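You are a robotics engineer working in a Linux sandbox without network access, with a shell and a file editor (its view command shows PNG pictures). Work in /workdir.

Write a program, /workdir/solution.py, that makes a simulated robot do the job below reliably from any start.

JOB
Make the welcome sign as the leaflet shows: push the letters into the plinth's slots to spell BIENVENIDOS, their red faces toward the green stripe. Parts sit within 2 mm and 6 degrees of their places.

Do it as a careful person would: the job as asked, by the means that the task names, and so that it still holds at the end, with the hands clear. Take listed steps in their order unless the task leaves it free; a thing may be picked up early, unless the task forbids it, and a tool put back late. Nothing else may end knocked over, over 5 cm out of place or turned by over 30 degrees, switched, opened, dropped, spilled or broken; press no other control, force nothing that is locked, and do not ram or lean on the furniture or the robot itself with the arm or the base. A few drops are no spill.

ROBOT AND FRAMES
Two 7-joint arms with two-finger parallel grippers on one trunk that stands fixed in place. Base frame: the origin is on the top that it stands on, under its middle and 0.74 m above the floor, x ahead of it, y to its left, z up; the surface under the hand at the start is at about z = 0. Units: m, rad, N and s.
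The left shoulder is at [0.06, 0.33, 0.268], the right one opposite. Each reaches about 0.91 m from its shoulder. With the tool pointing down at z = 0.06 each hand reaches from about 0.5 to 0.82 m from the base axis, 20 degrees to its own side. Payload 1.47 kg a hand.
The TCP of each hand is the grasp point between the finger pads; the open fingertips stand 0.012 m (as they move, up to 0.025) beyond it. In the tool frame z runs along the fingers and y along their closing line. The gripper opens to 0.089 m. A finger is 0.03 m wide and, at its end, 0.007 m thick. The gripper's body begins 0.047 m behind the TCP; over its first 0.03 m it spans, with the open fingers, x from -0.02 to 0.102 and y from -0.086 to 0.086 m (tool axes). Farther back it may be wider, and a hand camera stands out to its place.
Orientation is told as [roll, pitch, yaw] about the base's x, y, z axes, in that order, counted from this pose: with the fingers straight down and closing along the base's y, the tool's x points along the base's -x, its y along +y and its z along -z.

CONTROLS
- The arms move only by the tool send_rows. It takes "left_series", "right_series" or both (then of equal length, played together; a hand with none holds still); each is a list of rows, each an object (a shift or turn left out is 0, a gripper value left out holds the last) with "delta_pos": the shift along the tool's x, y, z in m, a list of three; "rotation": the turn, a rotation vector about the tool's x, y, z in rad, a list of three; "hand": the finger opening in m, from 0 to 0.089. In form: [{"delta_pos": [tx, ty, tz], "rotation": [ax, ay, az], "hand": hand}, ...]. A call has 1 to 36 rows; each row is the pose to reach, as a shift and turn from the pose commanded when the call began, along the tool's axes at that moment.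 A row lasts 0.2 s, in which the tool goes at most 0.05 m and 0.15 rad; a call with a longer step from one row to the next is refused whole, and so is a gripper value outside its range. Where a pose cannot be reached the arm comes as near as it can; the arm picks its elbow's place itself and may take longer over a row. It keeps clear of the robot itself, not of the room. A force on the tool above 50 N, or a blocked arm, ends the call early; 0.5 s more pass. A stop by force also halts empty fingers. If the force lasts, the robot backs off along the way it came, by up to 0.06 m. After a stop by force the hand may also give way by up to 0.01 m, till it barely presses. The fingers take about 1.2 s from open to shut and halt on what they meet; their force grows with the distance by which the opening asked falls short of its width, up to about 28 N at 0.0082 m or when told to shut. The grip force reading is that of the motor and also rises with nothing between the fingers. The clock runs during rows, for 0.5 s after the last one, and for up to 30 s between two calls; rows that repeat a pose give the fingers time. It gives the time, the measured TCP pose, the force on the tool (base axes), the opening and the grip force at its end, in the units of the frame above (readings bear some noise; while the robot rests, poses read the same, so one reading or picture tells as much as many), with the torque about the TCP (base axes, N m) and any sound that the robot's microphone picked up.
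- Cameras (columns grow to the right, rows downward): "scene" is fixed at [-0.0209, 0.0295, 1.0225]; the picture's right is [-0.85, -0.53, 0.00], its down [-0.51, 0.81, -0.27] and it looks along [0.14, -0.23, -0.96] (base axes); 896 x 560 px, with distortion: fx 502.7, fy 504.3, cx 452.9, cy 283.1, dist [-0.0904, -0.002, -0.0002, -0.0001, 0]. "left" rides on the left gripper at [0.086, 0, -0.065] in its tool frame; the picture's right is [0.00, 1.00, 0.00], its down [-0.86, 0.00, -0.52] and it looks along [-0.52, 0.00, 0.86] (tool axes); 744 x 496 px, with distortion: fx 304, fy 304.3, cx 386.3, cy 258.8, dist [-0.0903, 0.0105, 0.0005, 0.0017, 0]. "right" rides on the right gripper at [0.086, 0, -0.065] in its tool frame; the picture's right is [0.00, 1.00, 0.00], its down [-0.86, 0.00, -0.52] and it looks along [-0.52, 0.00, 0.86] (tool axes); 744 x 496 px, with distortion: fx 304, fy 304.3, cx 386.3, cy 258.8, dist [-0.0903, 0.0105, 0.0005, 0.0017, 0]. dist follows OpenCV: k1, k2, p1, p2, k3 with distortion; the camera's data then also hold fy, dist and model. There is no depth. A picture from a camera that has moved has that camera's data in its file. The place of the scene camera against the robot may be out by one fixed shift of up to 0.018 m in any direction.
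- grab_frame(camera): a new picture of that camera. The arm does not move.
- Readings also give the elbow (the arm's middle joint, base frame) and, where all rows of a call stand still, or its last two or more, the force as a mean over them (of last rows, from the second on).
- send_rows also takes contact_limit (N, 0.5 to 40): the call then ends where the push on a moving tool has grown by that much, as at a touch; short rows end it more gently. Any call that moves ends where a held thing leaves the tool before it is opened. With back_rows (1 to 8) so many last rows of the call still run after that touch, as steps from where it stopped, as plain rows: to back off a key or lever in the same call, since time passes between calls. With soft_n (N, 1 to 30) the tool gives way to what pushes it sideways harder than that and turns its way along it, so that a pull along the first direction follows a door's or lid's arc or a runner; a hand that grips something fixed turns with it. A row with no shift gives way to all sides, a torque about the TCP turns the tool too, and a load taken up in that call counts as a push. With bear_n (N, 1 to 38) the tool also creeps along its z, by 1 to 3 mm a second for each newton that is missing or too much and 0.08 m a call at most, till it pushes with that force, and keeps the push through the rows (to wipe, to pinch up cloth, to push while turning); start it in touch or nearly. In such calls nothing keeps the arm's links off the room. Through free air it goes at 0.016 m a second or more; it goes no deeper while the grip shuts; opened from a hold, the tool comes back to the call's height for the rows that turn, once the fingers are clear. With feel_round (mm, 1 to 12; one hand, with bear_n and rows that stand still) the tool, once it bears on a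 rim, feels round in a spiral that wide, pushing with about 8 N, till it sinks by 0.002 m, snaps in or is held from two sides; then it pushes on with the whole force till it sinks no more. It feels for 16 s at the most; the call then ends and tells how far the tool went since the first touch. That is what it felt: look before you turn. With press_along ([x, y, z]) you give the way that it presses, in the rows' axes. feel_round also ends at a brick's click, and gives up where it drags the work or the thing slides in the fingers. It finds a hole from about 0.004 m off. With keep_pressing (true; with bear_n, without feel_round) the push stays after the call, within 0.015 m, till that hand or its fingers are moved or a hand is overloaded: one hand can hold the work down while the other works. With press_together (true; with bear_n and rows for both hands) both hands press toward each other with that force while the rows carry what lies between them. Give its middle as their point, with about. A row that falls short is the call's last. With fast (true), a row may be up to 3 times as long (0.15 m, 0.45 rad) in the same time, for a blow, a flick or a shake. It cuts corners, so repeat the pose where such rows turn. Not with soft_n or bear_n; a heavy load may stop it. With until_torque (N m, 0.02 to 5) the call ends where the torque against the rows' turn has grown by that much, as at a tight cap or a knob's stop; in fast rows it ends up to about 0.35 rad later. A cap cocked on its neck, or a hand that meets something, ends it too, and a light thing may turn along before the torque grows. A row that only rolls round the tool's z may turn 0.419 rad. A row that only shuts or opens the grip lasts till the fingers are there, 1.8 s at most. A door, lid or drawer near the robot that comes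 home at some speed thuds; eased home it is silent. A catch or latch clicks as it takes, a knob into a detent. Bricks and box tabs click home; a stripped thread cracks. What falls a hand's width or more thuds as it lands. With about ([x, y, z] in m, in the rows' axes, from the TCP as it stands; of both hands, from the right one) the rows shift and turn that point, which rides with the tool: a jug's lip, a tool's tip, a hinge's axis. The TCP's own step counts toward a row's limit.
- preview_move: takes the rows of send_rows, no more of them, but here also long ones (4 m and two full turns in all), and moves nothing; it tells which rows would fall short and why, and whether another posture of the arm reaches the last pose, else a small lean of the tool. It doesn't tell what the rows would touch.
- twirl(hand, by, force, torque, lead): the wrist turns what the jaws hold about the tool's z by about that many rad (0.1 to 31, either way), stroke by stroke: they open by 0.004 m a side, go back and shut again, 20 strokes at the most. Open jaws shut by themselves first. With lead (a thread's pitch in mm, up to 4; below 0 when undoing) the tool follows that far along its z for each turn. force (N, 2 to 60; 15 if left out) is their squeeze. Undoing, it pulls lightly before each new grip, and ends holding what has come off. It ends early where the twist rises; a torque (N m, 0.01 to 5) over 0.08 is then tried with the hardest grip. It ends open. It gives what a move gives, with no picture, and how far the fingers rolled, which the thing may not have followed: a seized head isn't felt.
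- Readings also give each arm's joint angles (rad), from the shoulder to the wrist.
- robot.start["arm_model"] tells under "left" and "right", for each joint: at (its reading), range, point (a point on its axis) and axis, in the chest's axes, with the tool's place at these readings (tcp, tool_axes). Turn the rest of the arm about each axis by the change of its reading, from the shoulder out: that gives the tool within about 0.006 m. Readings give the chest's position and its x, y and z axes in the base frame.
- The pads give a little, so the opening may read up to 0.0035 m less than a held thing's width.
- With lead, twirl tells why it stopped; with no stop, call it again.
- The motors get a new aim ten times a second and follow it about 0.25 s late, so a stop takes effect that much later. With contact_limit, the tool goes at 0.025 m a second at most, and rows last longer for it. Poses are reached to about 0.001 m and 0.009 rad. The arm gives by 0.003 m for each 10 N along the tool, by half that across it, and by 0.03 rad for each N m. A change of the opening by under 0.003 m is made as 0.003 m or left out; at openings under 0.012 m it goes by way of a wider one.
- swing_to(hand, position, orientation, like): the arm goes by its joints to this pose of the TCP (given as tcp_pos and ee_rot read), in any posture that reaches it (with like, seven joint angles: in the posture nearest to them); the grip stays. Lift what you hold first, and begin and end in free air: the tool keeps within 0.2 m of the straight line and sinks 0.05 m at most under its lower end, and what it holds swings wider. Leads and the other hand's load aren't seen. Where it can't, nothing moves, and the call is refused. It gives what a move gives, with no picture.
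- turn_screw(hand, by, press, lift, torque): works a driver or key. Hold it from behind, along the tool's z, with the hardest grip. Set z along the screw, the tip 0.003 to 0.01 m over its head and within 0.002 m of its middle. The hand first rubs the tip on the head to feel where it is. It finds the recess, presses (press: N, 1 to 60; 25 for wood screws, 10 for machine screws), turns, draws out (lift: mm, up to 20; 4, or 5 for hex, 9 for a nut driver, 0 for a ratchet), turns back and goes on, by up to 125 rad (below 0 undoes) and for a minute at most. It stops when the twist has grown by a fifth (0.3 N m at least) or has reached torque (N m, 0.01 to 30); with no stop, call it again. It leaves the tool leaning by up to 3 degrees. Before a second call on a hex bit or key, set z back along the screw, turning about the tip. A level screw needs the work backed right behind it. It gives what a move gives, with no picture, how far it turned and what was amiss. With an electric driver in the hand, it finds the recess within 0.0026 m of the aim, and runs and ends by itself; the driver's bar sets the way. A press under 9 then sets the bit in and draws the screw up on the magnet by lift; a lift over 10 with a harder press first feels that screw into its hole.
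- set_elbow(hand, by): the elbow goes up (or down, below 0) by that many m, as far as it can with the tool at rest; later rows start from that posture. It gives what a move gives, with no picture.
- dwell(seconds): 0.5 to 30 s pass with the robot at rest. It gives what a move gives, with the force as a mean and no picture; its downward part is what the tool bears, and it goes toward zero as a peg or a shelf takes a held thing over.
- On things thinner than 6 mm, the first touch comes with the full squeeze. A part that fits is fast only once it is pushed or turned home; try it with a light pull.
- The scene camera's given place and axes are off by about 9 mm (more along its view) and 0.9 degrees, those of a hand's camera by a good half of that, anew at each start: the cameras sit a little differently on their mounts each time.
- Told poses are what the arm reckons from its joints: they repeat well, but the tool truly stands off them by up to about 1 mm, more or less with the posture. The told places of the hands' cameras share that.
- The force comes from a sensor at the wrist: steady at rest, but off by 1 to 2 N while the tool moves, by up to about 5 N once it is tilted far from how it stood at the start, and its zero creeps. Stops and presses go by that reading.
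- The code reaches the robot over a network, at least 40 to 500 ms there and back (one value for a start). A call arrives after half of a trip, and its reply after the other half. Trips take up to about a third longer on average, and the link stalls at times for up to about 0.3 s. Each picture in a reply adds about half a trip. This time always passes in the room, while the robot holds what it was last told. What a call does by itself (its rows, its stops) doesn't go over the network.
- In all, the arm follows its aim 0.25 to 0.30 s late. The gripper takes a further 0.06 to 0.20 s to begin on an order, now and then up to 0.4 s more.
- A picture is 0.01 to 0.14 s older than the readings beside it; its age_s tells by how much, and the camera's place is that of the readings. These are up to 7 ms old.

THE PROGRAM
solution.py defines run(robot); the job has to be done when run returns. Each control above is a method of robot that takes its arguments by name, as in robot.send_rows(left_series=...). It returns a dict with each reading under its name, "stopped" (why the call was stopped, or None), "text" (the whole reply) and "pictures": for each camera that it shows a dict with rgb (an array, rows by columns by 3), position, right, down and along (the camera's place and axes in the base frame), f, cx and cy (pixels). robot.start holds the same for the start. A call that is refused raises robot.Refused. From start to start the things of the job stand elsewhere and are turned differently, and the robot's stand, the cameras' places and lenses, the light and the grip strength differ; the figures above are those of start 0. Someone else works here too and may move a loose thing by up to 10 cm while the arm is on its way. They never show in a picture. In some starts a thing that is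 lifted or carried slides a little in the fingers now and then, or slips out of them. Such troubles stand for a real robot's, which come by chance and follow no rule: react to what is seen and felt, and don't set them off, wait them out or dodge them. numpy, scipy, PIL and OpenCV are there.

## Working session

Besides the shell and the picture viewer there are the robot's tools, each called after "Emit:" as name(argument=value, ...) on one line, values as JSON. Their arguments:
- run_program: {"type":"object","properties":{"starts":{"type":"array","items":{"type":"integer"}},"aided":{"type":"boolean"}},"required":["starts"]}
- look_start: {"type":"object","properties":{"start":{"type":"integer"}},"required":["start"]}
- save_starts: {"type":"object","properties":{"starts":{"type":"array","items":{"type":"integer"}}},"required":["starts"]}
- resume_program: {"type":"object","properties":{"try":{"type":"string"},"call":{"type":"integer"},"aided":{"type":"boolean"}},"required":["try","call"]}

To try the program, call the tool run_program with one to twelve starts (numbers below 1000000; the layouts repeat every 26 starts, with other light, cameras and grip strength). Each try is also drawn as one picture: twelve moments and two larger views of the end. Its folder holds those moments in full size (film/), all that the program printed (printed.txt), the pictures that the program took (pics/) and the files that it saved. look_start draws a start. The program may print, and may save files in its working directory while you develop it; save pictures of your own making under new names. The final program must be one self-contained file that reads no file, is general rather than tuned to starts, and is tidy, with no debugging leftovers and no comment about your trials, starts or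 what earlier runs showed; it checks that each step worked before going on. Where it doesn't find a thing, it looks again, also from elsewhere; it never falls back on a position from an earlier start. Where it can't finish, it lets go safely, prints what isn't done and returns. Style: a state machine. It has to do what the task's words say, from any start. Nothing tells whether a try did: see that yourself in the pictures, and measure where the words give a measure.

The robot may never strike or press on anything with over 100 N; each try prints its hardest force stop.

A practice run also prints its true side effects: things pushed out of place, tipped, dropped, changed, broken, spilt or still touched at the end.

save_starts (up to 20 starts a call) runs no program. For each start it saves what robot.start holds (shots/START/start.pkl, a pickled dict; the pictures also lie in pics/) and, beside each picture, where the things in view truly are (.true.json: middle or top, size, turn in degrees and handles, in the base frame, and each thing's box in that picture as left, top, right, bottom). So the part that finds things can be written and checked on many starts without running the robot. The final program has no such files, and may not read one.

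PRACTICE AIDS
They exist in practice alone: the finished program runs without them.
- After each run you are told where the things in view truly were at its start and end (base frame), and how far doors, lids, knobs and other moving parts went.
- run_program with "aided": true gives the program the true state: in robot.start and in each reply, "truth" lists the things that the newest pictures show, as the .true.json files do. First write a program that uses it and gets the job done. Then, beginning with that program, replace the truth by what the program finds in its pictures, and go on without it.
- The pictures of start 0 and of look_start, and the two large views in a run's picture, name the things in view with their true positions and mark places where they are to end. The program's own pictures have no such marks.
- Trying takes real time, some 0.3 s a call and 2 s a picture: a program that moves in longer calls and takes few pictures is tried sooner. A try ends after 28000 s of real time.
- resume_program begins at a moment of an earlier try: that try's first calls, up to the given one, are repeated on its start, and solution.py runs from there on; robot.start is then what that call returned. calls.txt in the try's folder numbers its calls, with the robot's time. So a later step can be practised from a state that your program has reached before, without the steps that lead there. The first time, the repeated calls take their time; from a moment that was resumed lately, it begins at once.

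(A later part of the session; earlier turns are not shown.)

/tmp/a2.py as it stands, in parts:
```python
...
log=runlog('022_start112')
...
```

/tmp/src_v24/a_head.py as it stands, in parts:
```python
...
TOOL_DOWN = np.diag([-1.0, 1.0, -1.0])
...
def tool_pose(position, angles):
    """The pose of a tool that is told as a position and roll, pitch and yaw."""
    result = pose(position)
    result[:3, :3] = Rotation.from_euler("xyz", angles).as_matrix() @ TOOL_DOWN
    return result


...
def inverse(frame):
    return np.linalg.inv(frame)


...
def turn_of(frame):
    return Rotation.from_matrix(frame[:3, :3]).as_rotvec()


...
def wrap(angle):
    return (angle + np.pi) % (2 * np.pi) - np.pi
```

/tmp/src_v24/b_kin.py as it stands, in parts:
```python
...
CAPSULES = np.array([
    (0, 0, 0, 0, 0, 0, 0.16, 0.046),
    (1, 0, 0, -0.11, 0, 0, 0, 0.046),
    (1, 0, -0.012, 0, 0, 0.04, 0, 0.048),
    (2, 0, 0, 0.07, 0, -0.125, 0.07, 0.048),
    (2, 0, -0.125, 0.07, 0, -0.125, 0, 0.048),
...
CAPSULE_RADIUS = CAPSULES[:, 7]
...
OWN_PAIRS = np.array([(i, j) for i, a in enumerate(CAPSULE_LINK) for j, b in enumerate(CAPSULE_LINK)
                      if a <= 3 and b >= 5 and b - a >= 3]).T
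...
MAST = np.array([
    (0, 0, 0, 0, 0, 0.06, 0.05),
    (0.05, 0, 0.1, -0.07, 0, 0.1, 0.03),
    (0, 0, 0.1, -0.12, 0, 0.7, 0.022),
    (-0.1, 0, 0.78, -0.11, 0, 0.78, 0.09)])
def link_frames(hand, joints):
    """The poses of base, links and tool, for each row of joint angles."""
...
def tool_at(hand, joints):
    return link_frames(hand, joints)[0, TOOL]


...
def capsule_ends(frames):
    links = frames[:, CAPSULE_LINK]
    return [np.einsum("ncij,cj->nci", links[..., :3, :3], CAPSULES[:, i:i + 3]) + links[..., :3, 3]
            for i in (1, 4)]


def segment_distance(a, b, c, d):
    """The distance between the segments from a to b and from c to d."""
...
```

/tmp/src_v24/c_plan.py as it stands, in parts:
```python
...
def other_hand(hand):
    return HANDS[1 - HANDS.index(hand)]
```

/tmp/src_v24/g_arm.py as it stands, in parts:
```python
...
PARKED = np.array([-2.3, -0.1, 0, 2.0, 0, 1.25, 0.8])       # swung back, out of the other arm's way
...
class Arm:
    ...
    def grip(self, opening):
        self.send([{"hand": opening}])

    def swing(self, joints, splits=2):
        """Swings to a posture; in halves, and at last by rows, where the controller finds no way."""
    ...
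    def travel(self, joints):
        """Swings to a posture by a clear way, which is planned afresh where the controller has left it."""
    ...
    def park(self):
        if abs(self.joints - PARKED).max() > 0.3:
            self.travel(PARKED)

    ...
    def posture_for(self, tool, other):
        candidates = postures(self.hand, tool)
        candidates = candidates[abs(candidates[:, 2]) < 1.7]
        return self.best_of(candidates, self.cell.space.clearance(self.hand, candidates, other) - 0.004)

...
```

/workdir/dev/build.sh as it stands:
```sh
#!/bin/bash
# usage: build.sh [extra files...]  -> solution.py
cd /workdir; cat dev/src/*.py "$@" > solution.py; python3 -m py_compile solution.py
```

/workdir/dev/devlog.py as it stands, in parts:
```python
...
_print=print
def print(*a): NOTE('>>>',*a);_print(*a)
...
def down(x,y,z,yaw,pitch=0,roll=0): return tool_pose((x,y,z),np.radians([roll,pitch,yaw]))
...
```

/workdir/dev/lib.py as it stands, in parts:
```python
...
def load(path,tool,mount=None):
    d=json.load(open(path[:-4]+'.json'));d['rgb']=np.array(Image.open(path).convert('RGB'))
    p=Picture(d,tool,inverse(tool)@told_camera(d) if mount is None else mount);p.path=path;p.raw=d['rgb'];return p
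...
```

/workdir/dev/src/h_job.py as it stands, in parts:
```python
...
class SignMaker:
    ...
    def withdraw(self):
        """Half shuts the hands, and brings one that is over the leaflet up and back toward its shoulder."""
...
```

View /workdir/runs/028_start5/film.png

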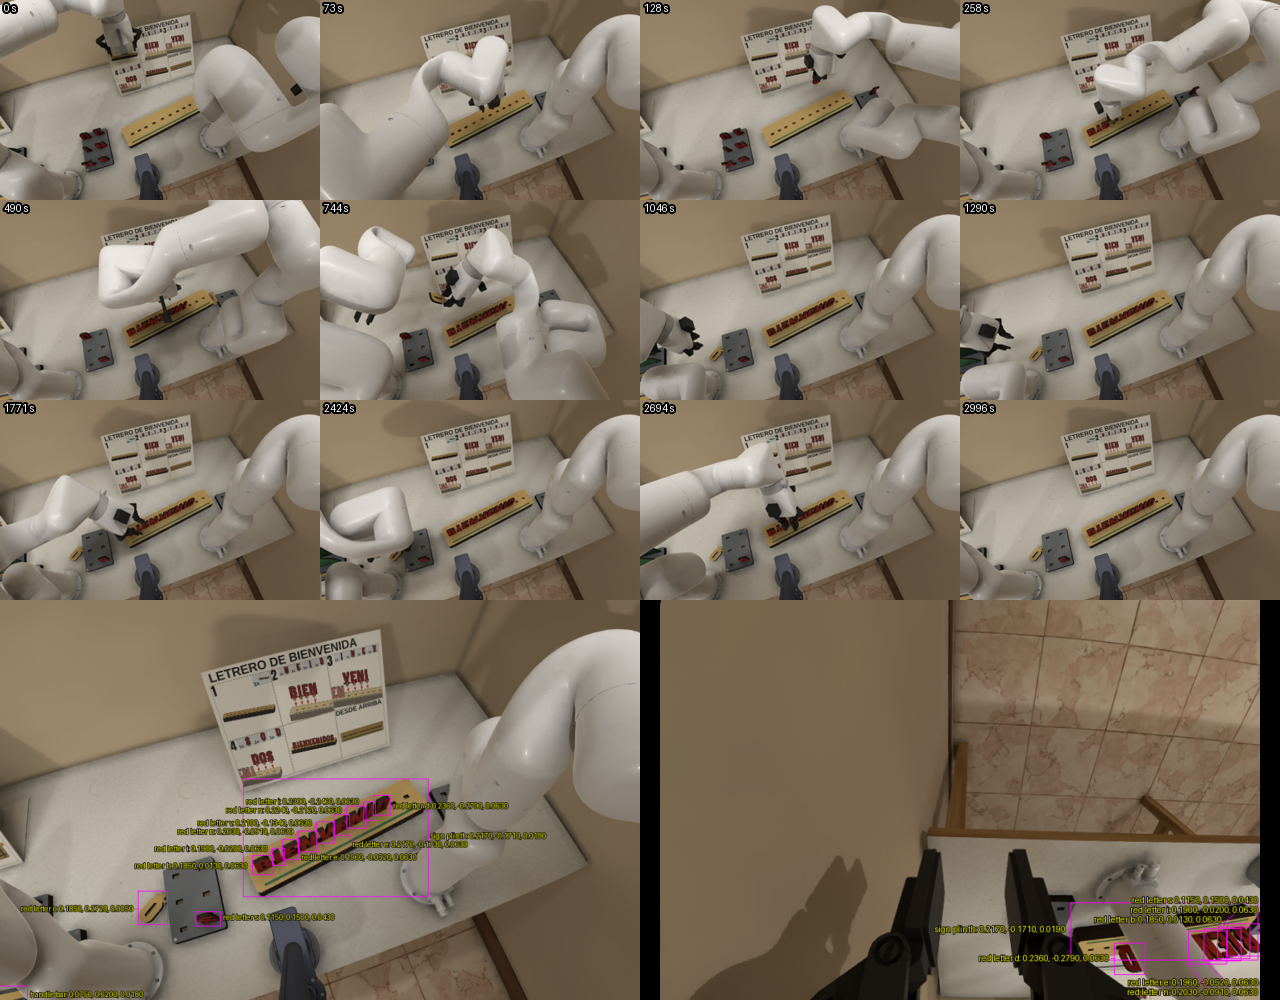

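```bash
cd /workdir/dev; cat src/b_kin.py src/c_plan.py
```

```text
# ---------------------------------------------------------------------------------------------
# The arms' kinematics and shape.  The left arm is the mirror image of the right one.
# ---------------------------------------------------------------------------------------------

SHOULDER = np.array([0.06, -0.33, 0.268])
MIRROR = np.diag([1.0, -1.0, 1.0, 1.0])
UPPER_ARM = (0.0525, 0.293)
FOREARM = (0.0775, 0.3425)
WRIST = (0.076, 0.097)
FLANGE_TO_TCP = 0.15
JOINT_LOW = np.array([-3.054, -2.024, -3.054, 0.45, -3.054, -1.658, -3.054])
JOINT_HIGH = np.array([3.054, 2.059, 3.054, 3.159, 3.054, 3.106, 3.054])
LINKS = [pose(shift, (quarters * np.pi / 2, 0, 0)) for shift, quarters in (
    ((0, 0, SHOULDER[2]), 0), ((0, 0, 0), -1), ((0, -UPPER_ARM[1], 0), 1), ((UPPER_ARM[0], 0, 0), 1),
    ((FOREARM[0], -FOREARM[1], 0), 1), ((0, 0, 0), 1), ((*WRIST, 0), -1))]
TOOL = 8

# Capsules: the link's number, two points in the link's frame, the radius.
CAPSULES = np.array([
    (0, 0, 0, 0, 0, 0, 0.16, 0.046),
    (1, 0, 0, -0.11, 0, 0, 0, 0.046),
    (1, 0, -0.012, 0, 0, 0.04, 0, 0.048),
    (2, 0, 0, 0.07, 0, -0.125, 0.07, 0.048),
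    (2, 0, -0.125, 0.07, 0, -0.125, 0, 0.048),
    (2, 0, -0.125, 0, 0, -0.19, 0, 0.044),
    (3, 0, 0, -0.1, 0.0525, 0, 0, 0.044),
    (3, 0.0525, 0.015, 0, 0.0525, -0.04, 0, 0.044),
    (4, 0, 0, 0.06, 0.0775, -0.085, 0.06, 0.04),
    (4, 0.0775, -0.085, 0.06, 0.0775, -0.085, 0, 0.042),
    (4, 0.0775, -0.085, 0, 0.0775, -0.16, 0, 0.04),
    (5, 0, 0, -0.17, 0, 0.055, -0.09, 0.033),
    (5, 0, 0.055, -0.09, 0, 0.055, 0, 0.033),
    (6, 0, 0, 0, 0.076, -0.01, 0, 0.04),
    (6, 0.076, -0.01, 0, 0.076, 0.07, 0, 0.04),
    (TOOL, 0, 0, -0.15, 0, 0, -0.08, 0.04),
    (TOOL, 0, -0.015, -0.08, 0, 0.015, -0.08, 0.038),
    (TOOL, 0.086, 0, -0.072, 0.04, 0, -0.125, 0.022),
    (TOOL, 0, 0, -0.03, 0, 0, 0.035, 0.035)])
CAPSULE_LINK = CAPSULES[:, 0].astype(int)
CAPSULE_RADIUS = CAPSULES[:, 7]
MOVING = slice(3, None)
FINGERS, WHOLE_HAND = 1, 4       # how many of the last capsules they are
OWN_PAIRS = np.array([(i, j) for i, a in enumerate(CAPSULE_LINK) for j, b in enumerate(CAPSULE_LINK)
                      if a <= 3 and b >= 5 and b - a >= 3]).T
# The mast between the arms: foot, plate, pole and head.
MAST = np.array([
    (0, 0, 0, 0, 0, 0.06, 0.05),
    (0.05, 0, 0.1, -0.07, 0, 0.1, 0.03),
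    (0, 0, 0.1, -0.12, 0, 0.7, 0.022),
    (-0.1, 0, 0.78, -0.11, 0, 0.78, 0.09)])


def link_frames(hand, joints):
    """The poses of base, links and tool, for each row of joint angles."""
    angles = np.array(joints, float).reshape(-1, 7)
    angles[:, 3] = np.pi - angles[:, 3]
    spins = np.tile(np.eye(4), (len(angles), 7, 1, 1))
    spins[..., 0, 0] = spins[..., 1, 1] = np.cos(angles)
    spins[..., 1, 0] = np.sin(angles)
    spins[..., 0, 1] = -spins[..., 1, 0]
    frames = np.empty((len(angles), TOOL + 1, 4, 4))
    frames[:, 0] = pose(SHOULDER * (1, 1, 0))
    for joint, link in enumerate(LINKS):
        frames[:, joint + 1] = frames[:, joint] @ link @ spins[:, joint]
    frames[:, TOOL] = frames[:, TOOL - 1] @ pose(FLANGE_TO_TCP * UP)
    if hand == "left":
        frames = MIRROR @ frames
        frames[:, TOOL] = frames[:, TOOL] @ MIRROR
    return frames


def tool_at(hand, joints):
    return link_frames(hand, joints)[0, TOOL]


def postures(hand, tool, count=90):
    """Joint angles that put the tool at this pose, sampled over the last joint."""
    if hand == "left":
        tool = MIRROR @ tool @ MIRROR
    q7 = np.linspace(JOINT_LOW[6], JOINT_HIGH[6], count)
    x6 = np.outer(np.cos(q7), tool[:3, 0]) - np.outer(np.sin(q7), tool[:3, 1])
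    z6 = np.cross(x6, tool[:3, 2])
    wrist = tool[:3, 3] - (FLANGE_TO_TCP + WRIST[1]) * tool[:3, 2] - WRIST[0] * x6 - SHOULDER
    reach, outward = np.linalg.norm(wrist, axis=1), unit(wrist)
    upper, fore = np.hypot(*UPPER_ARM), np.hypot(*FOREARM)
    with np.errstate(invalid="ignore", divide="ignore"):
        bend = np.arccos((upper ** 2 + fore ** 2 - reach ** 2) / (2 * upper * fore))
        bend = (bend - np.arctan2(*UPPER_ARM) - np.arctan2(*FOREARM))[:, None]
        sin, cos = np.sin(bend), np.cos(bend)
        ahead = (UPPER_ARM[0] + FOREARM[0] * cos + FOREARM[1] * sin) / reach[:, None]
        above = (UPPER_ARM[1] + FOREARM[0] * sin - FOREARM[1] * cos) / reach[:, None]
        slant = dot(z6, outward)[:, None]
        across = z6 - slant * outward
        swivel = np.arccos((cos * above - sin * ahead) * slant
                           / ((sin * above + cos * ahead) * np.sqrt(1 - slant ** 2)))
    found = []
    for side in (1, -1):
        spoke = np.cos(swivel) * unit(across) + side * np.sin(swivel) * np.cross(outward, unit(across))
        x3, z3 = ahead * outward + above * spoke, above * outward - ahead * spoke
        y3 = np.cross(z3, x3)
        x4, z5 = cos * x3 + sin * z3, sin * x3 - cos * z3
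        x5 = np.cross(z5, z6)
        q1, q2 = np.arctan2(z3[:, 1], z3[:, 0]), np.arccos(np.clip(z3[:, 2], -1, 1))
        q3 = np.arctan2(y3[:, 2], -x3[:, 2])
        rest = (np.pi - bend[:, 0], np.arctan2(-dot(x5, y3), dot(x5, x4)),
                np.arctan2(dot(x6, z5), dot(x6, x5)), q7)
        found.append(np.column_stack((q1, q2, q3, *rest)))
        found.append(np.column_stack((wrap(q1 + np.pi), -q2, wrap(q3 + np.pi), *rest)))
    found = np.concatenate(found)
    return found[((found > JOINT_LOW) & (found < JOINT_HIGH)).all(axis=1)]


def follow(hand, joints, tool, steps=6):
    """The joint angles that each given posture comes to when its tool goes straight to a pose (or each to its own)."""
    joints = np.array(joints, float).reshape(-1, 7)
    senses = np.array([1, 1, 1, -1, 1, 1, 1])[:, None] * (-1 if hand == "left" else 1)
    for share in [1 / left for left in range(steps, 0, -1)] + [1, 1]:
        frames = link_frames(hand, joints)
        axes, tips = frames[:, 1:TOOL, :3, 2] * senses, frames[:, TOOL, :3, 3]
        rates = np.concatenate((np.cross(axes, tips[:, None] - frames[:, 1:TOOL, :3, 3]), axes), axis=2)
        turns = Rotation.from_matrix(tool[..., :3, :3] @ frames[:, TOOL, :3, :3].transpose(0, 2, 1))
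        error = np.concatenate((tool[..., :3, 3] - tips, turns.as_rotvec()), axis=1)
        weights = np.linalg.solve(rates.transpose(0, 2, 1) @ rates + 1e-5 * np.eye(6), error[..., None])
        joints = joints + share * (rates @ weights)[..., 0]
    return joints


def capsule_ends(frames):
    links = frames[:, CAPSULE_LINK]
    return [np.einsum("ncij,cj->nci", links[..., :3, :3], CAPSULES[:, i:i + 3]) + links[..., :3, 3]
            for i in (1, 4)]


def segment_distance(a, b, c, d):
    """The distance between the segments from a to b and from c to d."""
    u, v, w = b - a, d - c, a - c
    uu, uv, vv, uw, vw = dot(u, u), dot(u, v), dot(v, v), dot(u, w), dot(v, w)
    s = np.clip((uv * vw - vv * uw) / (uu * vv - uv * uv + 1e-12), 0, 1)
    t = np.clip((uv * s + vw) / vv, 0, 1)
    s = np.clip((uv * t - uw) / uu, 0, 1)
    return np.linalg.norm(w + s[..., None] * u - t[..., None] * v, axis=-1)


# ---------------------------------------------------------------------------------------------
# Planning
# ---------------------------------------------------------------------------------------------

ROBOT_MARGIN = 0.02             # what the arm's controller keeps between parts of the robot
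AMPLE = 0.022                   # more clearance than this is no better
WORK_HEIGHT = 0.1               # letters on the plinth stand no higher
HOVER_HEIGHT = 0.19             # of the TCP: a held letter passes over the standing ones
LEAFLET_WIDTH, LEAFLET_LENGTH, LEAFLET_SLOPE = 0.42, 0.31, np.radians(60)
REACH_AHEAD = 0.55              # the arms stay within the bench's depth ...
REACH_ASIDE = 0.73              # ... and this far to either side


# The leaflet's easel: the pose of the middle of its foot, with x along it and y away from the robot.
Easel = namedtuple("Easel", "foot half_width")


class Space:
    """What the arms have to keep clear of.

    The work lies below WORK_HEIGHT.  Until the leaflet has been found, room is left for it all along
    the far side of the work, and outside of the left shoulder for whatever else stands on the bench.
    """

    def __init__(self):
        self.far_side = 0.26
        self.leaflet = None
        self.rng = np.random.default_rng(0)
        self.variety = 0.0          # above zero, the choice between postures is partly left to chance

    @property
    def easel(self):
        return self.leaflet or Easel(pose((self.far_side + 0.015, 0, 0), -np.pi / 2 * UP), 2.0)

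    def room_clearance(self, points):
        x, y, z = np.moveaxis(points, -1, 0)
        foot, half_width = self.easel
        along, behind, _ = np.moveaxis(apply(inverse(foot), points), -1, 0)
        sin, cos = np.sin(LEAFLET_SLOPE), np.cos(LEAFLET_SLOPE)
        easel = np.maximum.reduce((z * cos - behind * sin, z - LEAFLET_LENGTH * sin, abs(along) - half_width))
        neighbours = np.maximum(0.42 - y, z - 0.2)
        return np.minimum.reduce((z - WORK_HEIGHT, easel, neighbours, REACH_AHEAD - x, REACH_ASIDE - abs(y)))

    def clearance(self, hand, joints, other=None, lowered=0):
        """The least clearance of each posture.

        other is the other arm's posture, or None to count its column alone.  lowered tells how many
        of the hand's capsules may be down among the parts.
        """
        joints = np.reshape(joints, (-1, 7))
        a, b = capsule_ends(link_frames(hand, joints))
        i, j = OWN_PAIRS
        own = segment_distance(a[:, i], b[:, i], a[:, j], b[:, j]) - CAPSULE_RADIUS[i] - CAPSULE_RADIUS[j]
        c, d = capsule_ends(link_frames(other_hand(hand), np.zeros(7) if other is None else other))
        fixed = np.column_stack((c[0], d[0], CAPSULE_RADIUS))
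        if other is None:
            fixed = np.vstack((fixed[:2], fixed[1] + (0, 0, 0.1, 0, 0, 0, 0.014)))
        fixed = np.vstack((fixed, MAST))
        a, b, radius = a[:, MOVING], b[:, MOVING], CAPSULE_RADIUS[MOVING]
        robot = segment_distance(a[:, :, None], b[:, :, None], fixed[:, :3], fixed[:, 3:6]) - fixed[:, 6]
        robot = np.minimum(own.min(axis=1), (robot.min(axis=2) - radius).min(axis=1)) - ROBOT_MARGIN
        room = np.minimum(self.room_clearance(a), self.room_clearance(b)) - radius
        if lowered:
            room = room[:, :-lowered] + 0.01
        joint_ends = 0.12 * np.minimum(joints - JOINT_LOW, JOINT_HIGH - joints).min(axis=1)
        return np.minimum.reduce((robot, room.min(axis=1), joint_ends))

    def merit(self, clearances):
        return np.minimum(clearances, AMPLE) + self.rng.normal(0, self.variety, len(clearances))

    def working_postures(self, hand, way, other, lowered=FINGERS):
        """The postures from which the tool can go straight from pose to pose of a way, and their clearances."""
        firsts = lasts = postures(hand, way[0])
        clearances = self.clearance(hand, firsts, other, lowered) if len(firsts) else np.zeros(0)
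        for tool in way[1:]:
            firsts, lasts, clearances = (column[clearances > 0] for column in (firsts, lasts, clearances))
            if not len(firsts):
                break
            reached = follow(hand, lasts, tool)
            missed = np.linalg.norm(link_frames(hand, reached)[:, TOOL, :3, 3] - tool[:3, 3], axis=1)
            for joints in ((lasts + reached) / 2, reached):
                clearances = np.minimum(clearances, self.clearance(hand, joints, other, lowered))
            clearances[(missed > 0.001) | (abs(reached - lasts).max(axis=1) > 0.9)] = 0
            lasts = reached
        return firsts[clearances > 0], clearances[clearances > 0]

    def swing_costs(self, hand, starts, ends, is_clear, samples):
        """The cost of each straight way in joint space from starts to ends; zero where it is blocked.

        A way is cheap if the joints turn little and the tool stays low, upright and over the bench.
        """
        starts, ends = np.broadcast_arrays(np.reshape(starts, (-1, 7)), np.reshape(ends, (-1, 7)))
        shares = np.linspace(0, 1, samples + 2)
        joints = starts[:, None] + shares[:, None] * (ends - starts)[:, None]
        tools = link_frames(hand, joints)[:, TOOL].reshape(len(starts), -1, 4, 4)
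        tips = tools[..., :3, 3]
        first, last = tips[:, :1], tips[:, -1:]
        stray = segment_distance(tips, tips + 1e-6, first, last + 1e-6).max(axis=1)
        sink = np.minimum(first, last)[:, 0, 2] - tips[..., 2].min(axis=1)
        usable = (stray < 0.165) & (sink < 0.03)
        if usable.any():
            usable[usable] = is_clear(joints[usable, 1:-1].reshape(-1, 7)).reshape(-1, samples).all(axis=1)
        x, y, z = np.moveaxis(tips, -1, 0)
        astray = sum(np.maximum(beyond, 0) for beyond in (z - 0.2, 0.13 - x, x - self.far_side, abs(y) - 0.55))
        spans = abs(ends - starts)
        effort = 0.5 + spans.max(axis=1) + 0.1 * spans.sum(axis=1)
        return usable * effort * (1 + (12 * astray + 2 * (1 + tools[..., 2, 2])).mean(axis=1))

    def route(self, hand, start, goal, other):
        """The postures to swing through from start to goal, the goal included; or None."""
        at_ends = self.clearance(hand, (start, goal), other) - 0.004

        def is_clear(joints):
            """Whether some postures keep their distance; near a tight start or goal, less will do."""
            near_ends = (at_ends + 0.02 * abs(joints[:, None] - (start, goal)).max(axis=-1)).min(axis=1)
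            return self.clearance(hand, joints, other) > np.minimum(near_ends, np.clip(at_ends.min(), 0.005, 0.016))

        if 0 < self.swing_costs(hand, start, goal, is_clear, 30)[0] < 3 + abs(goal - start).max():
            return [goal]
        for count in (70, 140, 280):
            nodes = np.vstack((start, goal, self.via_postures(hand, start, goal, other, count)))
            i, j = np.triu_indices(len(nodes), 1)
            tried = (abs(nodes[i] - nodes[j]).max(axis=1) < 2.4) | (i < 2)
            i, j = i[tried], j[tried]
            graph = np.zeros((len(nodes), len(nodes)))
            for part in np.array_split(np.arange(len(i)), len(i) // 500 + 1):
                graph[i[part], j[part]] = self.swing_costs(hand, nodes[i[part]], nodes[j[part]], is_clear, 3)
            while True:
                onward = dijkstra(graph, directed=False, indices=1, return_predecessors=True)[1]
                if onward[0] < 0:
                    break
                way = [0]
                while way[-1] != 1:
                    way.append(onward[way[-1]])
                way = np.array(way)
                blocked = self.swing_costs(hand, nodes[way[:-1]], nodes[way[1:]], is_clear, 24) == 0
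                if not blocked.any():
                    return list(nodes[way[1:]])
                graph[way[:-1][blocked], way[1:][blocked]] = graph[way[1:][blocked], way[:-1][blocked]] = 0
        return None

    def via_postures(self, hand, start, goal, other, count):
        """Clear postures from about the way between two others, most of them low and upright."""
        rng, draws = self.rng, count * 40
        shares = np.clip(rng.uniform(-0.2, 1.2, (draws, 1)) + rng.normal(0, 0.2, (draws, 7)), 0, 1)
        spread = rng.uniform(0.1, 0.2 + count / 250, (draws, 1))
        vias = start + shares * (goal - start) + rng.normal(0, spread, shares.shape)
        low = vias[:count * 10]
        tools = link_frames(hand, low)[:, TOOL]
        righting = np.cross(tools[:, :3, 2], -UP) * rng.uniform(0.7, 1.1, (len(low), 1))
        tools[:, :3, :3] = Rotation.from_rotvec(righting).as_matrix() @ tools[:, :3, :3]
        tools[:, 0, 3] = np.clip(tools[:, 0, 3], 0.15, self.far_side + 0.02)
        tools[:, 2, 3] = rng.uniform(0.195, 0.26, len(low))
        groups = []
        for group, share in ((follow(hand, low, tools, 3), 0.6), (vias[count * 10:], 0.4)):
            group = np.clip(group, JOINT_LOW + 0.2, JOINT_HIGH - 0.2)
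            group = group[link_frames(hand, group)[:, TOOL, 2, 2] < 0][:count * 8]
            groups.append(group[self.clearance(hand, group, other) > 0.02][:int(count * share)])
        return np.vstack(groups)


def hovering(tool):
    return raised(tool, HOVER_HEIGHT - tool[2, 3])


def backed(tool, distance):
    return tool @ pose(-distance * UP)


def detour(first, second):
    """How much clearance it is worth to be spared the way between two postures."""
    spans = abs(first - second)
    wrist_flips = first[..., 5] * second[..., 5] < 0
    return 0.002 * spans.max(axis=-1) + 0.0006 * spans.sum(axis=-1) + 0.006 * wrist_flips


def other_hand(hand):
    return HANDS[1 - HANDS.index(hand)]
```

```bash
cd /workdir/dev; cat lib.py | head -60; cat /tmp/own.py | head -50; cat /tmp/fake.py | head -50; python3 - <<'EOF'
import pickle
L=pickle.load(open('/workdir/runs/028_start18/log.pkl','rb'))
for n in range(521,531):
    e=L[n-1]
    if 'reply' in e:
        r=e['reply'];print(n,r['right_joint angles'],r['right_force'],r['right_moment'],r['right_finger_gap'],r['right_finger_force'])
for n in (526,527,528):
    print([l for l in L[n-1]['reply']['text'].split('\n') if not l.startswith(('left_','right_','chest','truth','clock'))])
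EOF
```

```text
import glob,json,pickle,sys,time,os
from PIL import Image
exec(''.join(open(f).read() for f in sorted(glob.glob('/workdir/dev/src/*.py'))))
def NOTE(*a): print("   note",*a)
np.set_printoptions(precision=4, suppress=True, linewidth=220)
def load(path,tool,mount=None):
    d=json.load(open(path[:-4]+'.json'));d['rgb']=np.array(Image.open(path).convert('RGB'))
    p=Picture(d,tool,inverse(tool)@told_camera(d) if mount is None else mount);p.path=path;p.raw=d['rgb'];return p
def pics(run,cam): return [load(f) for f in sorted(glob.glob(f'/workdir/runs/{run}/pics/*_{cam}.png'))]
def yaw_of(P): return np.degrees(np.arctan2(P[1,0],P[0,0]))
def draw(p,pts,sc=2,col=(255,0,255),img=None):
    if img is None: img=cv2.resize(p.raw[...,::-1],None,fx=sc,fy=sc,interpolation=cv2.INTER_CUBIC)
    for u,v in p.project(pts): cv2.circle(img,(int(((u+.5)*sc-.5)*16),int(((v+.5)*sc-.5)*16)),12,col,-1,cv2.LINE_AA,4)
    return img
def runlog(run):
    log=pickle.load(open(f'/workdir/runs/{run}/log.pkl','rb'))
    fs=sorted(glob.glob(f'/workdir/runs/{run}/pics/*.png'),key=lambda f:int(os.path.basename(f).split('_')[0]));fs=[f for f in fs if '/000_' not in f]
    g=[e for e in log if e['control']=='grab_frame']
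    assert len(g)==len(fs),(len(g),len(fs))
    for e,f in zip(g,fs): e['file']=f;e['cam']=e['args']['camera']
    return log
def pic_of(e,mount=None): return load(e['file'],e['tools'][e['cam']],(e['mounts'].get(e['cam']) if mount is None else mount))
sys.path.append('/workdir/dev');from mont import mont
exec(open('/tmp/scen.py').read())
def pairs(hand,q,other,n=4):
    a,b=capsule_ends(link_frames(hand,q));i,j=OWN_PAIRS
    own=(segment_distance(a[:,i],b[:,i],a[:,j],b[:,j])-CAPSULE_RADIUS[i]-CAPSULE_RADIUS[j])[0]
    out=[(round(own[k]*1000),f'own{i[k]}-{j[k]}') for k in np.argsort(own)[:n]]
    c,d=capsule_ends(link_frames(other_hand(hand),other));fixed=np.vstack((np.column_stack((c[0],d[0],CAPSULE_RADIUS)),MAST))
    R=(segment_distance(a[0][:,None],b[0][:,None],fixed[:,:3],fixed[:,3:6])-fixed[:,6]-CAPSULE_RADIUS[:,None]);R[:3]=9
    for k in np.argsort(R.ravel())[:n]:
        u,v=np.unravel_index(k,R.shape);out.append((round(R[u,v]*1000),f'{u}-'+(f'oth{v}' if v<len(CAPSULES) else f'mast{v-len(CAPSULES)}')))
    return sorted(out)[:n]
class FakeRobot:
    class Refused(Exception): pass
    def __init__(s):
        s.start={}
        for h in HANDS:
            T=tool_at(h,PARKED);s.start.update({h+'_tcp_pos':T[:3,3],h+'_ee_rot':Rotation.from_matrix(T[:3,:3]@TOOL_DOWN).as_euler('xyz'),h+'_joint angles':PARKED,h+'_finger_gap':0.03})
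def job_for(s):
    j=SignMaker(FakeRobot());d=s['es'][0]['job'];j.note_plinth(d['plinth']);j.racks=d['racks'];j.stock=[Letter(GLYPHS[g],p) for g,p in d['stock']];j.empty=list(range(min(d['filled'],10),11))
    j.space.leaflet=Easel(leaflet_of(s),0.215);return j
def job_at(e):
    d=e['job'];j=SignMaker(FakeRobot());j.note_plinth(d['plinth']);j.racks=d['racks'];j.stock=[Letter(GLYPHS[g],p) for g,p in d['stock']];j.empty=d['empty']
    j.space.leaflet=d['leaflet'] and Easel(*d['leaflet']);j.letter=Letter(GLYPHS[d['letter']],d['place']);j.hold=d['hold'];j.cell.readings.update(e['reply']);return j
521 [0.225, -0.489, -0.271, 2.861, 2.951, -0.763, -1.401] [0.0, -0.4, 0.3] [0.07, 0.04, 0.01] 0.0087 27.8
522 [0.23, -0.457, -0.279, 2.871, 2.95, -0.724, -1.401] [-0.1, -0.4, 0.9] [0.06, 0.02, 0.02] 0.0087 28.0
523 [0.23, -0.489, -0.274, 2.861, 2.95, -0.763, -1.398] [-0.2, -0.6, 0.0] [0.1, 0.01, 0.01] 0.0087 28.3
524 [0.23, -0.482, -0.26, 2.861, 2.948, -0.763, -1.384] [-0.2, -0.3, 0.1] [0.06, 0.0, 0.01] 0.0087 28.0
525 [0.237, -0.426, -0.272, 2.89, 2.939, -0.674, -1.377] [-1.1, -0.1, 0.8] [0.1, 0.09, 0.02] 0.0087 28.1
526 [0.241, -0.422, -0.286, 2.887, 2.941, -0.674, -1.391] [-2.2, -1.4, 9.7] [0.22, 0.12, 0.0] 0.0087 27.7
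527 [0.248, -0.419, -0.314, 2.882, 2.936, -0.67, -1.426] [5.4, -10.2, -2.6] [0.5, 0.08, 0.6] 0.0293 0.1
528 [1.021, -0.925, -0.784, 2.969, 2.421, -1.014, -0.735] [3.1, -4.4, -0.8] [0.21, 0.1, 0.28] 0.0262 0.0
529 [1.089, -0.867, -0.674, 2.71, 2.611, -1.241, -0.693] [-0.2, -0.5, 0.3] [0.08, 0.0, 0.01] 0.027 0.0
530 [1.279, -0.522, -0.478, 2.505, 2.859, -1.035, -0.56] [0.2, -0.6, 0.4] [0.1, 0.06, 0.03] 0.027 0.1
["right hand out of reach, approached as far as the arm can: row 5 (row 5: the arm would meet the robot's body; short by 0.0 m and 0.0 rad)", "right joints allow a turn about the tool's z of: [0.873, -2.793]", 'head pan, tilt: [-0.297, 1.138]']
["right joints allow a turn about the tool's z of: [0.873, -2.443]", 'head pan, tilt: [-0.297, 1.138]']
["right joints allow a turn about the tool's z of: [0.0, -2.443]", 'head pan, tilt: [-0.297, 1.138]', 'stops so far: 1, the hardest at 64 N', "stopped in row 3 (right hand): the force on the tool passed its limit at 64 N (the readings are from after the stop) (hand on the robot's body); the commanded pose is now the measured one"]
```

```bash
cd /workdir; cat > /tmp/bound.py <<'EOF'
exec(open('/workdir/dev/lib.py').read())
import re
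def pairs(hand,q,other,n=3):
    a,b=capsule_ends(link_frames(hand,q));i,j=OWN_PAIRS
    own=(segment_distance(a[:,i],b[:,i],a[:,j],b[:,j])-CAPSULE_RADIUS[i]-CAPSULE_RADIUS[j])[0]
    out=[(round(own[k]*1000),f'own{i[k]}-{j[k]}') for k in np.argsort(own)[:n]]
    c,d=capsule_ends(link_frames(other_hand(hand),other));fixed=np.vstack((np.column_stack((c[0],d[0],CAPSULE_RADIUS)),MAST))
    R=(segment_distance(a[0][:,None],b[0][:,None],fixed[:,:3],fixed[:,3:6])-fixed[:,6]-CAPSULE_RADIUS[:,None]);R[:3]=9
    for k in np.argsort(R.ravel())[:n]:
        u,v=np.unravel_index(k,R.shape);out.append((round(R[u,v]*1000),f'{u}-'+(f'oth{v}' if v<len(CAPSULES) else f'mast{v-len(CAPSULES)}')))
    return sorted(out)[:n]
data=[]
for f in sorted(glob.glob('/workdir/runs/*/log.pkl')):
    try: L=pickle.load(open(f,'rb'))
    except Exception as e: continue
    for k,e in enumerate(L):
        if not isinstance(e,dict) or e.get('control') not in('send_rows','swing_to'): continue
        a=e['args'];h=a.get('hand') or ('left' if 'left_series' in a else 'right')
        if 'refused' in e:
            if e['control']=='swing_to' and a.get('like') is not None:
                prev=[p for p in L[:k] if 'joints' in p]
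                if prev: data.append(dict(run=f.split('/')[3],n=k+1,hand=h,q=np.array(a['like']),other=prev[-1]['joints'][other_hand(h)],gap=prev[-1]['gaps'][h],kind='ref',why=e['refused']))
            continue
        if 'joints' not in e: continue
        t=e['reply']['text']
        kind='meet' if "meet the robot" in t else 'hit' if "on the robot's body" in t else 'ok'
        data.append(dict(run=f.split('/')[3],n=k+1,hand=h,q=e['joints'][h],other=e['joints'][other_hand(h)],gap=e['gaps'][h],kind=kind,why=re.findall(r'\(row[^)]*\)',t),ctl=e['control']))
pickle.dump(data,open('/tmp/bound.pkl','wb'))
from collections import Counter
print(Counter(d['kind'] for d in data));print(Counter(d['why'][:70] for d in data if d['kind']=='ref'))
seen=[]
for d in data:
    if d['kind'] in('meet','hit'):
        if any(d['hand']==h and abs(d['q']-q).max()<0.08 for h,q in seen): continue
        seen.append((d['hand'],d['q']));T=tool_at(d['hand'],d['q'])
        print(d['run'][:13],d['n'],d['kind'],d['hand'][0],(T[:3,3]*1000).round(),np.degrees(Rotation.from_matrix(T[:3,:3]@TOOL_DOWN).as_euler('xyz')).round(),round(d['gap']*1000),d['q'].round(1).tolist(),*[f'{p}:{v}' for v,p in pairs(d['hand'],d['q'],d['other'])],re.findall(r'by ([\d.]+) m',str(d['why']))[-1:])
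EOF
python3 /tmp/bound.py | cut -c1-220
```

```text
Counter({'ok': 19459, 'ref': 580, 'meet': 79, 'hit': 1})
Counter({'swing_to was refused: it found no way there; nothing moved': 580})
018_start15 134 meet r [ 180. -356.  130.] [  0.   0. -91.] 9 [1.4, 1.1, -2.4, 3.0, -2.4, -1.3, 0.0] own2-15:23 own1-16:24 own2-16:26 ['0.011']
018_start15 135 meet r [ 181. -357.  177.] [  0.  -0. -91.] 9 [1.4, 1.2, -2.5, 2.9, -2.5, -1.4, 0.0] own2-16:12 own2-15:24 own1-16:26 ['0.014']
018_start15 137 meet r [ 189. -356.  184.] [ -0.   0. -91.] 9 [2.1, 0.7, -2.7, 2.7, -2.8, -1.1, 0.8] own2-16:23 own1-16:33 own2-15:35 ['0.009']
022_start104 338 meet r [ 192. -362.  108.] [-1. -1. 74.] 30 [0.3, -0.5, -0.4, 2.9, 2.9, -0.8, -1.1] own1-16:36 own0-16:39 own2-15:40 ['0.027']
022_start112 166 meet r [ 122. -454.  207.] [   1.  -14. -148.] 30 [-0.8, -1.4, 0.1, 3.0, -0.1, 1.6, -1.4] own2-16:36 own1-16:39 own2-15:49 ['0.0']
022_start112 563 meet r [ 170. -372.  231.] [ 3.  1. 98.] 30 [-0.9, -1.5, 0.3, 2.9, 0.3, 1.8, 0.6] own2-16:19 own3-18:19 own3-16:20 ['0.0']
022_start112 1214 meet r [ 160. -414.  236.] [-1. -2. 55.] 30 [-1.0, -1.4, 0.1, 2.9, 0.1, 1.7, 1.3] 7-mast2:28 own2-16:36 own1-16:40 ['0.008']
022_start112 1462 meet r [ 131. -429.  188.] [ -2. -27.  41.] 30 [-1.2, -0.4, -0.4, 2.7, -2.9, -1.1, -2.4] own2-16:28 own1-16:30 own2-15:40 ['0.008']
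022_start112 1484 meet r [ 182. -314.  247.] [  1. -10. -91.] 30 [0.1, -1.4, 0.2, 2.8, 0.0, 1.7, -1.4] own2-16:36 own1-16:40 own2-18:40 ['0.001']
022_start112 1501 meet r [ 167. -371.  212.] [ -2. -14.  95.] 30 [-1.0, -1.3, 0.1, 2.9, 0.3, 1.8, 0.5] own2-16:18 own3-18:19 own3-16:21 ['0.004']
022_start112 1702 meet l [179. 301. 248.] [   1.  -11. -115.] 45 [-0.3, -1.3, 0.1, 2.8, 0.3, 1.8, 0.9] own3-18:23 own2-18:25 own2-16:33 ['0.003']
026_start148 168 meet l [ 67. 203. 192.] [ 0.  1. 90.] 30 [1.2, -0.7, 0.2, 2.7, -3.0, -1.1, 2.9] own2-16:30 own3-16:31 own2-15:33 ['0.008']
026_start148 218 meet l [ 80. 192. 192.] [-2.  4. 91.] 30 [2.3, -0.8, -0.4, 2.7, 2.8, -1.1, -2.6] own2-15:38 own2-16:40 own1-15:48 ['0.023']
026_start148 258 meet l [ 43. 194. 193.] [-1.  4. 76.] 30 [-2.7, 1.0, -2.6, 2.8, -2.6, -1.3, 1.9] own2-15:32 own2-16:33 own1-15:45 ['0.009']
026_start148 303 meet l [ 14. 206. 214.] [ 1.  3. 50.] 30 [-2.5, 1.0, -2.6, 2.7, -2.7, -1.3, 1.8] own2-16:30 own2-15:33 own2-18:39 ['0.009']
027_start148 334 meet r [ 187. -359.  112.] [ -0. -14.  88.] 30 [-0.5, -0.3, -0.2, 2.8, -2.9, -0.8, -2.4] own1-16:37 own0-16:41 own0-18:48 ['0.004']
028_start18 526 meet r [ 188. -355.   88.] [ 0.  1. 88.] 9 [0.2, -0.4, -0.3, 2.9, 2.9, -0.7, -1.4] own0-16:31 own1-16:31 own2-14:38 ['0.0']
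028_start18 528 hit r [ 188. -363.  106.] [-2. -1. 93.] 26 [1.0, -0.9, -0.8, 3.0, 2.4, -1.0, -0.7] own2-14:29 own2-15:30 own1-16:32 []
028_start5 435 meet l [189. 290. 210.] [  -2.  -13. -102.] 30 [0.3, -1.4, -0.3, 2.9, -0.0, 1.6, 1.6] own2-16:37 own1-16:40 own2-15:50 ['0.011']
028_start5 495 meet l [183. 297. 201.] [ -5.  -1. 125.] 30 [0.4, -0.7, 0.0, 2.7, 3.1, -1.1, 2.6] own2-16:31 own1-16:33 own2-15:37 ['0.018']
028_start5 513 meet l [186. 287. 204.] [ -5.  -6. -90.] 30 [1.8, -1.3, -0.7, 2.7, 2.6, -1.5, -0.0] own2-16:26 own2-15:38 own1-16:40 ['0.007']
028_start5 541 meet l [187. 275. 191.] [ -5.   4. 118.] 30 [0.8, -0.7, -0.1, 2.7, 3.0, -1.0, 2.8] own2-16:33 own1-16:37 own2-15:37 ['0.009']
028_start5 592 meet l [165. 246. 199.] [  1. -14.  37.] 30 [0.8, -0.6, 0.2, 2.7, 3.0, -1.1, 1.7] own2-16:32 own1-16:34 own2-15:45 ['0.007']
028_start5 631 meet l [175. 282. 192.] [  0.   0. 115.] 30 [0.6, -0.7, -0.1, 2.7, 3.1, -1.1, 2.5] own2-16:28 own1-16:31 own2-15:35 ['0.003']
028_start5 659 meet l [185. 289. 189.] [ -4.   1. 120.] 30 [0.6, -0.7, -0.1, 2.7, 3.0, -1.1, 2.7] own2-16:31 own1-16:34 own2-15:37 ['0.011']
028_start5 691 meet l [180. 281. 196.] [ -0.   1. 118.] 30 [-2.4, 0.7, 2.9, 2.7, 3.0, -1.1, 2.7] own2-16:29 own2-15:32 own3-15:34 ['0.004']
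028_start5 721 meet l [184. 290. 192.] [  0.  -1. 128.] 30 [0.7, -0.7, -0.2, 2.7, 3.0, -1.1, 2.8] own2-16:34 own1-16:39 own2-15:39 ['0.011']
028_start5 778 meet l [161. 246. 198.] [  0. -15.  38.] 30 [0.7, -0.7, 0.3, 2.7, 3.1, -1.1, 1.7] own2-16:28 own1-16:30 own3-16:40 ['0.003']
028_start5 886 meet l [183. 289. 189.] [ -2.   0. 124.] 30 [0.5, -0.7, -0.1, 2.7, 3.1, -1.1, 2.7] own2-16:33 own1-16:35 own2-15:38 ['0.011']
028_start5 906 meet l [160. 249. 198.] [ -1. -15.  44.] 30 [0.6, -1.5, 0.4, 3.0, 0.1, 1.6, -1.7] own2-16:24 own1-16:29 own3-16:34 ['0.001']
028_start5 1116 meet l [185. 282. 189.] [ -2.   1. 123.] 30 [0.8, -0.7, -0.2, 2.7, 2.9, -1.1, 2.9] own2-16:33 own1-16:38 own2-15:38 ['0.015']
028_start5 1240 meet l [186. 294. 199.] [ -4.  -1. 124.] 30 [0.6, -0.7, -0.1, 2.7, 3.0, -1.1, 2.8] own2-16:32 own1-16:36 own2-15:37 ['0.006']
028_start5 1255 meet l [191. 285. 204.] [ -4.  -7. -90.] 30 [1.0, -0.7, -0.5, 2.7, 2.9, -1.1, -0.9] own2-16:34 own1-16:43 own2-15:46 ['0.006']
028_start5 1326 meet l [194. 287. 198.] [ -2.   1. 124.] 30 [-2.3, 0.7, 2.9, 2.7, 2.9, -1.1, 2.9] own3-15:32 own2-16:33 own3-16:33 ['0.022']
028_start5 1384 meet l [174. 287. 115.] [ -0.   0. 127.] 46 [-2.5, 0.5, 2.9, 2.9, 3.0, -0.8, 2.8] own2-15:28 own2-14:30 own1-16:31 ['0.007']
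```

```bash
cd /workdir/dev; cat > exp11.py <<'EOF'

def _run(job):
    job.withdraw();rng=np.random.default_rng(1);out=[]
    L,R=job.cell.arms['left'],job.cell.arms['right']
    R.park()
    def probe(centre,dirs,zs,far,n,tag):
        for _ in range(n):
            d=np.radians(rng.uniform(*dirs));z=rng.uniform(*zs);rel=rng.uniform(-180,180)
            yaw=wrap(d+np.radians(rel))
            if abs(yaw)>2.4: continue
            u=np.array([np.cos(d),np.sin(d),0]);radii=far-np.arange(36)*0.004
            Ts=[tool_pose(np.array([*centre,z])+r*u,(0,0,yaw)) for r in radii]
            rows=[{'delta_pos':(inverse(L.aim)@T)[:3,3].tolist(),'rotation':turn_of(inverse(L.aim)@T).tolist()} for T in Ts]
            try: r=job.cell.robot.preview_move(left_series=rows)
            except job.cell.robot.Refused as e: out.append(dict(err=str(e)));continue
            out.append(dict(tag=tag,Ts=Ts,radii=radii,d=d,z=z,rel=rel,gap=L.gap,q=L.joints,other=R.joints,text=r['text']))
    L.travel(L.posture_for(down(0.27,-0.12,0.24,0),R.joints))
    for q1 in (-2.3,-3.0,-1.6):
        q=PARKED.copy();q[0]=q1
        if q1==-1.6: q[3]=2.6
        R.swing(q)
        for gap in (0.009,0.03,0.07):
            L.grip(gap);probe((0.06,-0.33),(-40,85),(0.02,0.24),0.22,90,'col')
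    R.swing(PARKED)
    L.travel(L.posture_for(down(0.27,0.0,0.24,0),R.joints))
    for gap in (0.009,0.03,0.07):
        L.grip(gap);probe((0,0),(-80,80),(0.02,0.24),0.2,110,'mast')
    _pk.dump(out,open('probe.pkl','wb'))
    _print(out[0].get('text','')[:600])
EOF
./build.sh dev/devlog.py dev/exp11.py
```

```text
(no output)
```

Emit:
run_program(starts=[0], aided=true)

```text
start 0: the program ran to its end; ended at 97 s after 635 calls; force stops 1, the hardest at 223 N; side effects: none; picture: runs/029_start0/film.png
truly, at the start (base frame, m): sign plinth middle [0.244, -0.181, 0.019], turned -106.0 degrees; red letter b middle [0.175, -0.52, 0.043], turned -90.0 degrees; red letter i middle [0.175, 0.21, 0.043], turned -90.0 degrees; red letter e middle [0.235, 0.15, 0.043], turned -90.0 degrees; red letter n middle [0.115, -0.46, 0.043], turned -90.0 degrees; red letter v middle [0.115, 0.21, 0.043], turned -90.0 degrees; red letter e middle [0.235, -0.52, 0.043], turned -90.0 degrees; red letter n middle [0.175, 0.15, 0.043], turned -90.0 degrees; red letter i middle [0.175, -0.46, 0.043], turned -90.0 degrees; red letter d middle [0.115, -0.52, 0.043], turned -90.0 degrees; red letter o middle [0.235, 0.21, 0.043], turned -90.0 degrees; red letter s middle [0.115, 0.15, 0.043], turned -90.0 degrees; leaflet middle [0.504, -0.119, 0.133], turned -97.0 degrees
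truly, at the end (base frame, m): sign plinth middle [0.244, -0.181, 0.019], turned -106.0 degrees; red letter b middle [0.175, -0.52, 0.043], turned -90.0 degrees; red letter i middle [0.175, 0.21, 0.043], turned -90.0 degrees; red letter e middle [0.235, 0.15, 0.043], turned -90.0 degrees; red letter n middle [0.115, -0.46, 0.043], turned -90.0 degrees; red letter v middle [0.115, 0.21, 0.043], turned -90.0 degrees; red letter e middle [0.235, -0.52, 0.043], turned -90.0 degrees; red letter n middle [0.175, 0.15, 0.043], turned -90.0 degrees; red letter i middle [0.175, -0.46, 0.043], turned -90.0 degrees; red letter d middle [0.115, -0.52, 0.043], turned -90.0 degrees; red letter o middle [0.235, 0.21, 0.043], turned -90.0 degrees; red letter s middle [0.115, 0.15, 0.043], turned -90.0 degrees; leaflet middle [0.504, -0.119, 0.133], turned -97.0 degrees
Traceback (most recent call last):
  File "solution.py", line 2348, in run
    if '_run' in globals(): _run(_JOB[0])
                            ~~~~^^^^^^^^^
  File "solution.py", line 2385, in _run
    R.swing(PARKED)
    ~~~~~~~^^^^^^^^
  File "solution.py", line 1566, in swing
    raise Setback(f"the {self.hand} arm was stopped on its way")
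<run_path>.Setback: the right arm was stopped on its way

filled 0 calls 20 clock 97.2
```

```bash
cd /workdir; cut -c1-260 runs/029_start0/notes.txt | head -24; python3 - <<'EOF'
import pickle
L=pickle.load(open('/workdir/runs/029_start0/log.pkl','rb'))
print([l for l in L[-1]['reply']['text'].split('\n') if l.startswith('stop')])
EOF
ls runs/029_start0
```

```text
   #1 1.6 send_ l [384.0 -73.4 329.1] [0.1 0.0 0.0] F[0.0, 0.0, 0.0] g29.6   
   #2 2.6 send_ l [384.0 -73.4 359.7] [0.1 0.0 0.0] F[0.3, 0.2, -0.2] g29.6   
   #3 4.2 send_ l [299.9 31.1 329.7] [-0.1 0.0 0.0] F[0.2, 0.3, 0.0] g29.6   
   #4 5.9 send_ r [65.9 -623.6 331.0] [0.0 0.0 0.0] F[0.0, -0.1, 0.0] g29.6   
   #5 7.8 swing r [150.0 -465.0 247.9] [7.3 -0.7 -5.4] F[-0.2, -0.2, -0.4] g29.6 q[-1.7,-1.2,0.4,2.7,0.4,1.7,1.7]  
   #6 10.6 swing r [-236.2 -663.3 280.1] [0.1 -0.4 2.4] F[-0.3, -0.3, 0.0] g29.6 q[-2.2,-0.1,-0.1,2.0,-0.0,1.2,0.8]  
   #7 12.2 swing l [270.1 -120.1 239.9] [0.0 0.0 -0.1] F[0.1, -0.1, 0.2] g29.6 q[0.5,0.1,0.6,1.9,-0.1,1.2,-2.0]  
   #8 13.8 swing r [-237.8 -662.6 279.6] [0.2 -0.5 2.4] F[-0.2, -0.2, 0.1] g29.6 q[-2.2,-0.1,-0.1,2.0,-0.0,1.2,0.8]  
   #9 15.0 send_ l [270.1 -120.0 239.8] [-0.1 0.0 0.0] F[0.0, 0.0, -0.1] g9.6   
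   #10 23.5 send_ l [270.1 -120.0 239.7] [-0.1 0.0 0.0] F[0.2, 0.0, 0.0] g29.6   
   #11 32.1 send_ l [270.2 -120.0 239.7] [-0.1 0.0 0.0] F[0.1, 0.0, 0.0] g69.7   
   #12 40.8 swing r [-381.4 -391.5 279.9] [0.2 -0.4 -38.0] F[0.1, -0.5, 0.4] g29.6 q[-2.9,-0.1,-0.1,2.0,-0.0,1.2,0.8]  
   #13 43.0 send_ l [270.1 -119.9 239.6] [-0.1 0.0 0.0] F[0.0, 0.0, 0.1] g8.1   
   #14 52.2 send_ l [270.2 -119.9 239.5] [-0.1 0.0 0.0] F[0.0, 0.0, 0.1] g29.9   
   #15 60.9 send_ l [270.1 -119.9 239.5] [-0.1 0.0 0.0] F[0.0, 0.1, 0.1] g69.9   
   #16 69.7 swing r [54.5 -540.8 90.3] [26.8 -23.3 36.9] F[0.3, -0.9, 0.5] g29.6 q[-1.6,-0.1,-0.0,2.6,-0.0,1.2,0.8]  
   #17 71.4 send_ l [270.3 -119.9 239.5] [-0.1 0.0 0.0] F[0.0, 0.0, 0.0] g9.6   
   #18 79.5 send_ l [270.1 -120.0 240.5] [-0.1 0.0 0.0] F[0.1, 0.0, 0.0] g29.6   
   #19 88.6 send_ l [270.1 -120.0 240.5] [-0.1 0.0 0.0] F[0.1, 0.1, 0.2] g69.7   
   #20 97.2 swing r [14.1 -593.3 117.7] [20.7 -19.2 30.8] F[0.2, -1.6, -0.4] g29.6 q[-1.6,-0.1,-0.1,2.5,-0.0,1.3,0.8]  the force on the tool passed its limit at 223 N (the readings are from the right wrist leant on something, up to 71 N hardest press of base, 
>>> Traceback (most recent call last):
  File "solution.py", line 2348, in run
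    if '_run' in globals(): _run(_JOB[0])
                            ~~~~^^^^^^^^^
['stops so far: 1, the hardest at 223 N', 'stopped (right hand): the force on the tool passed its limit at 223 N (the readings are from after the stop); the commanded pose is now the measured one']
calls.txt
film
film.png
log.pkl
notes.txt
pics
printed.txt
solution.py
```

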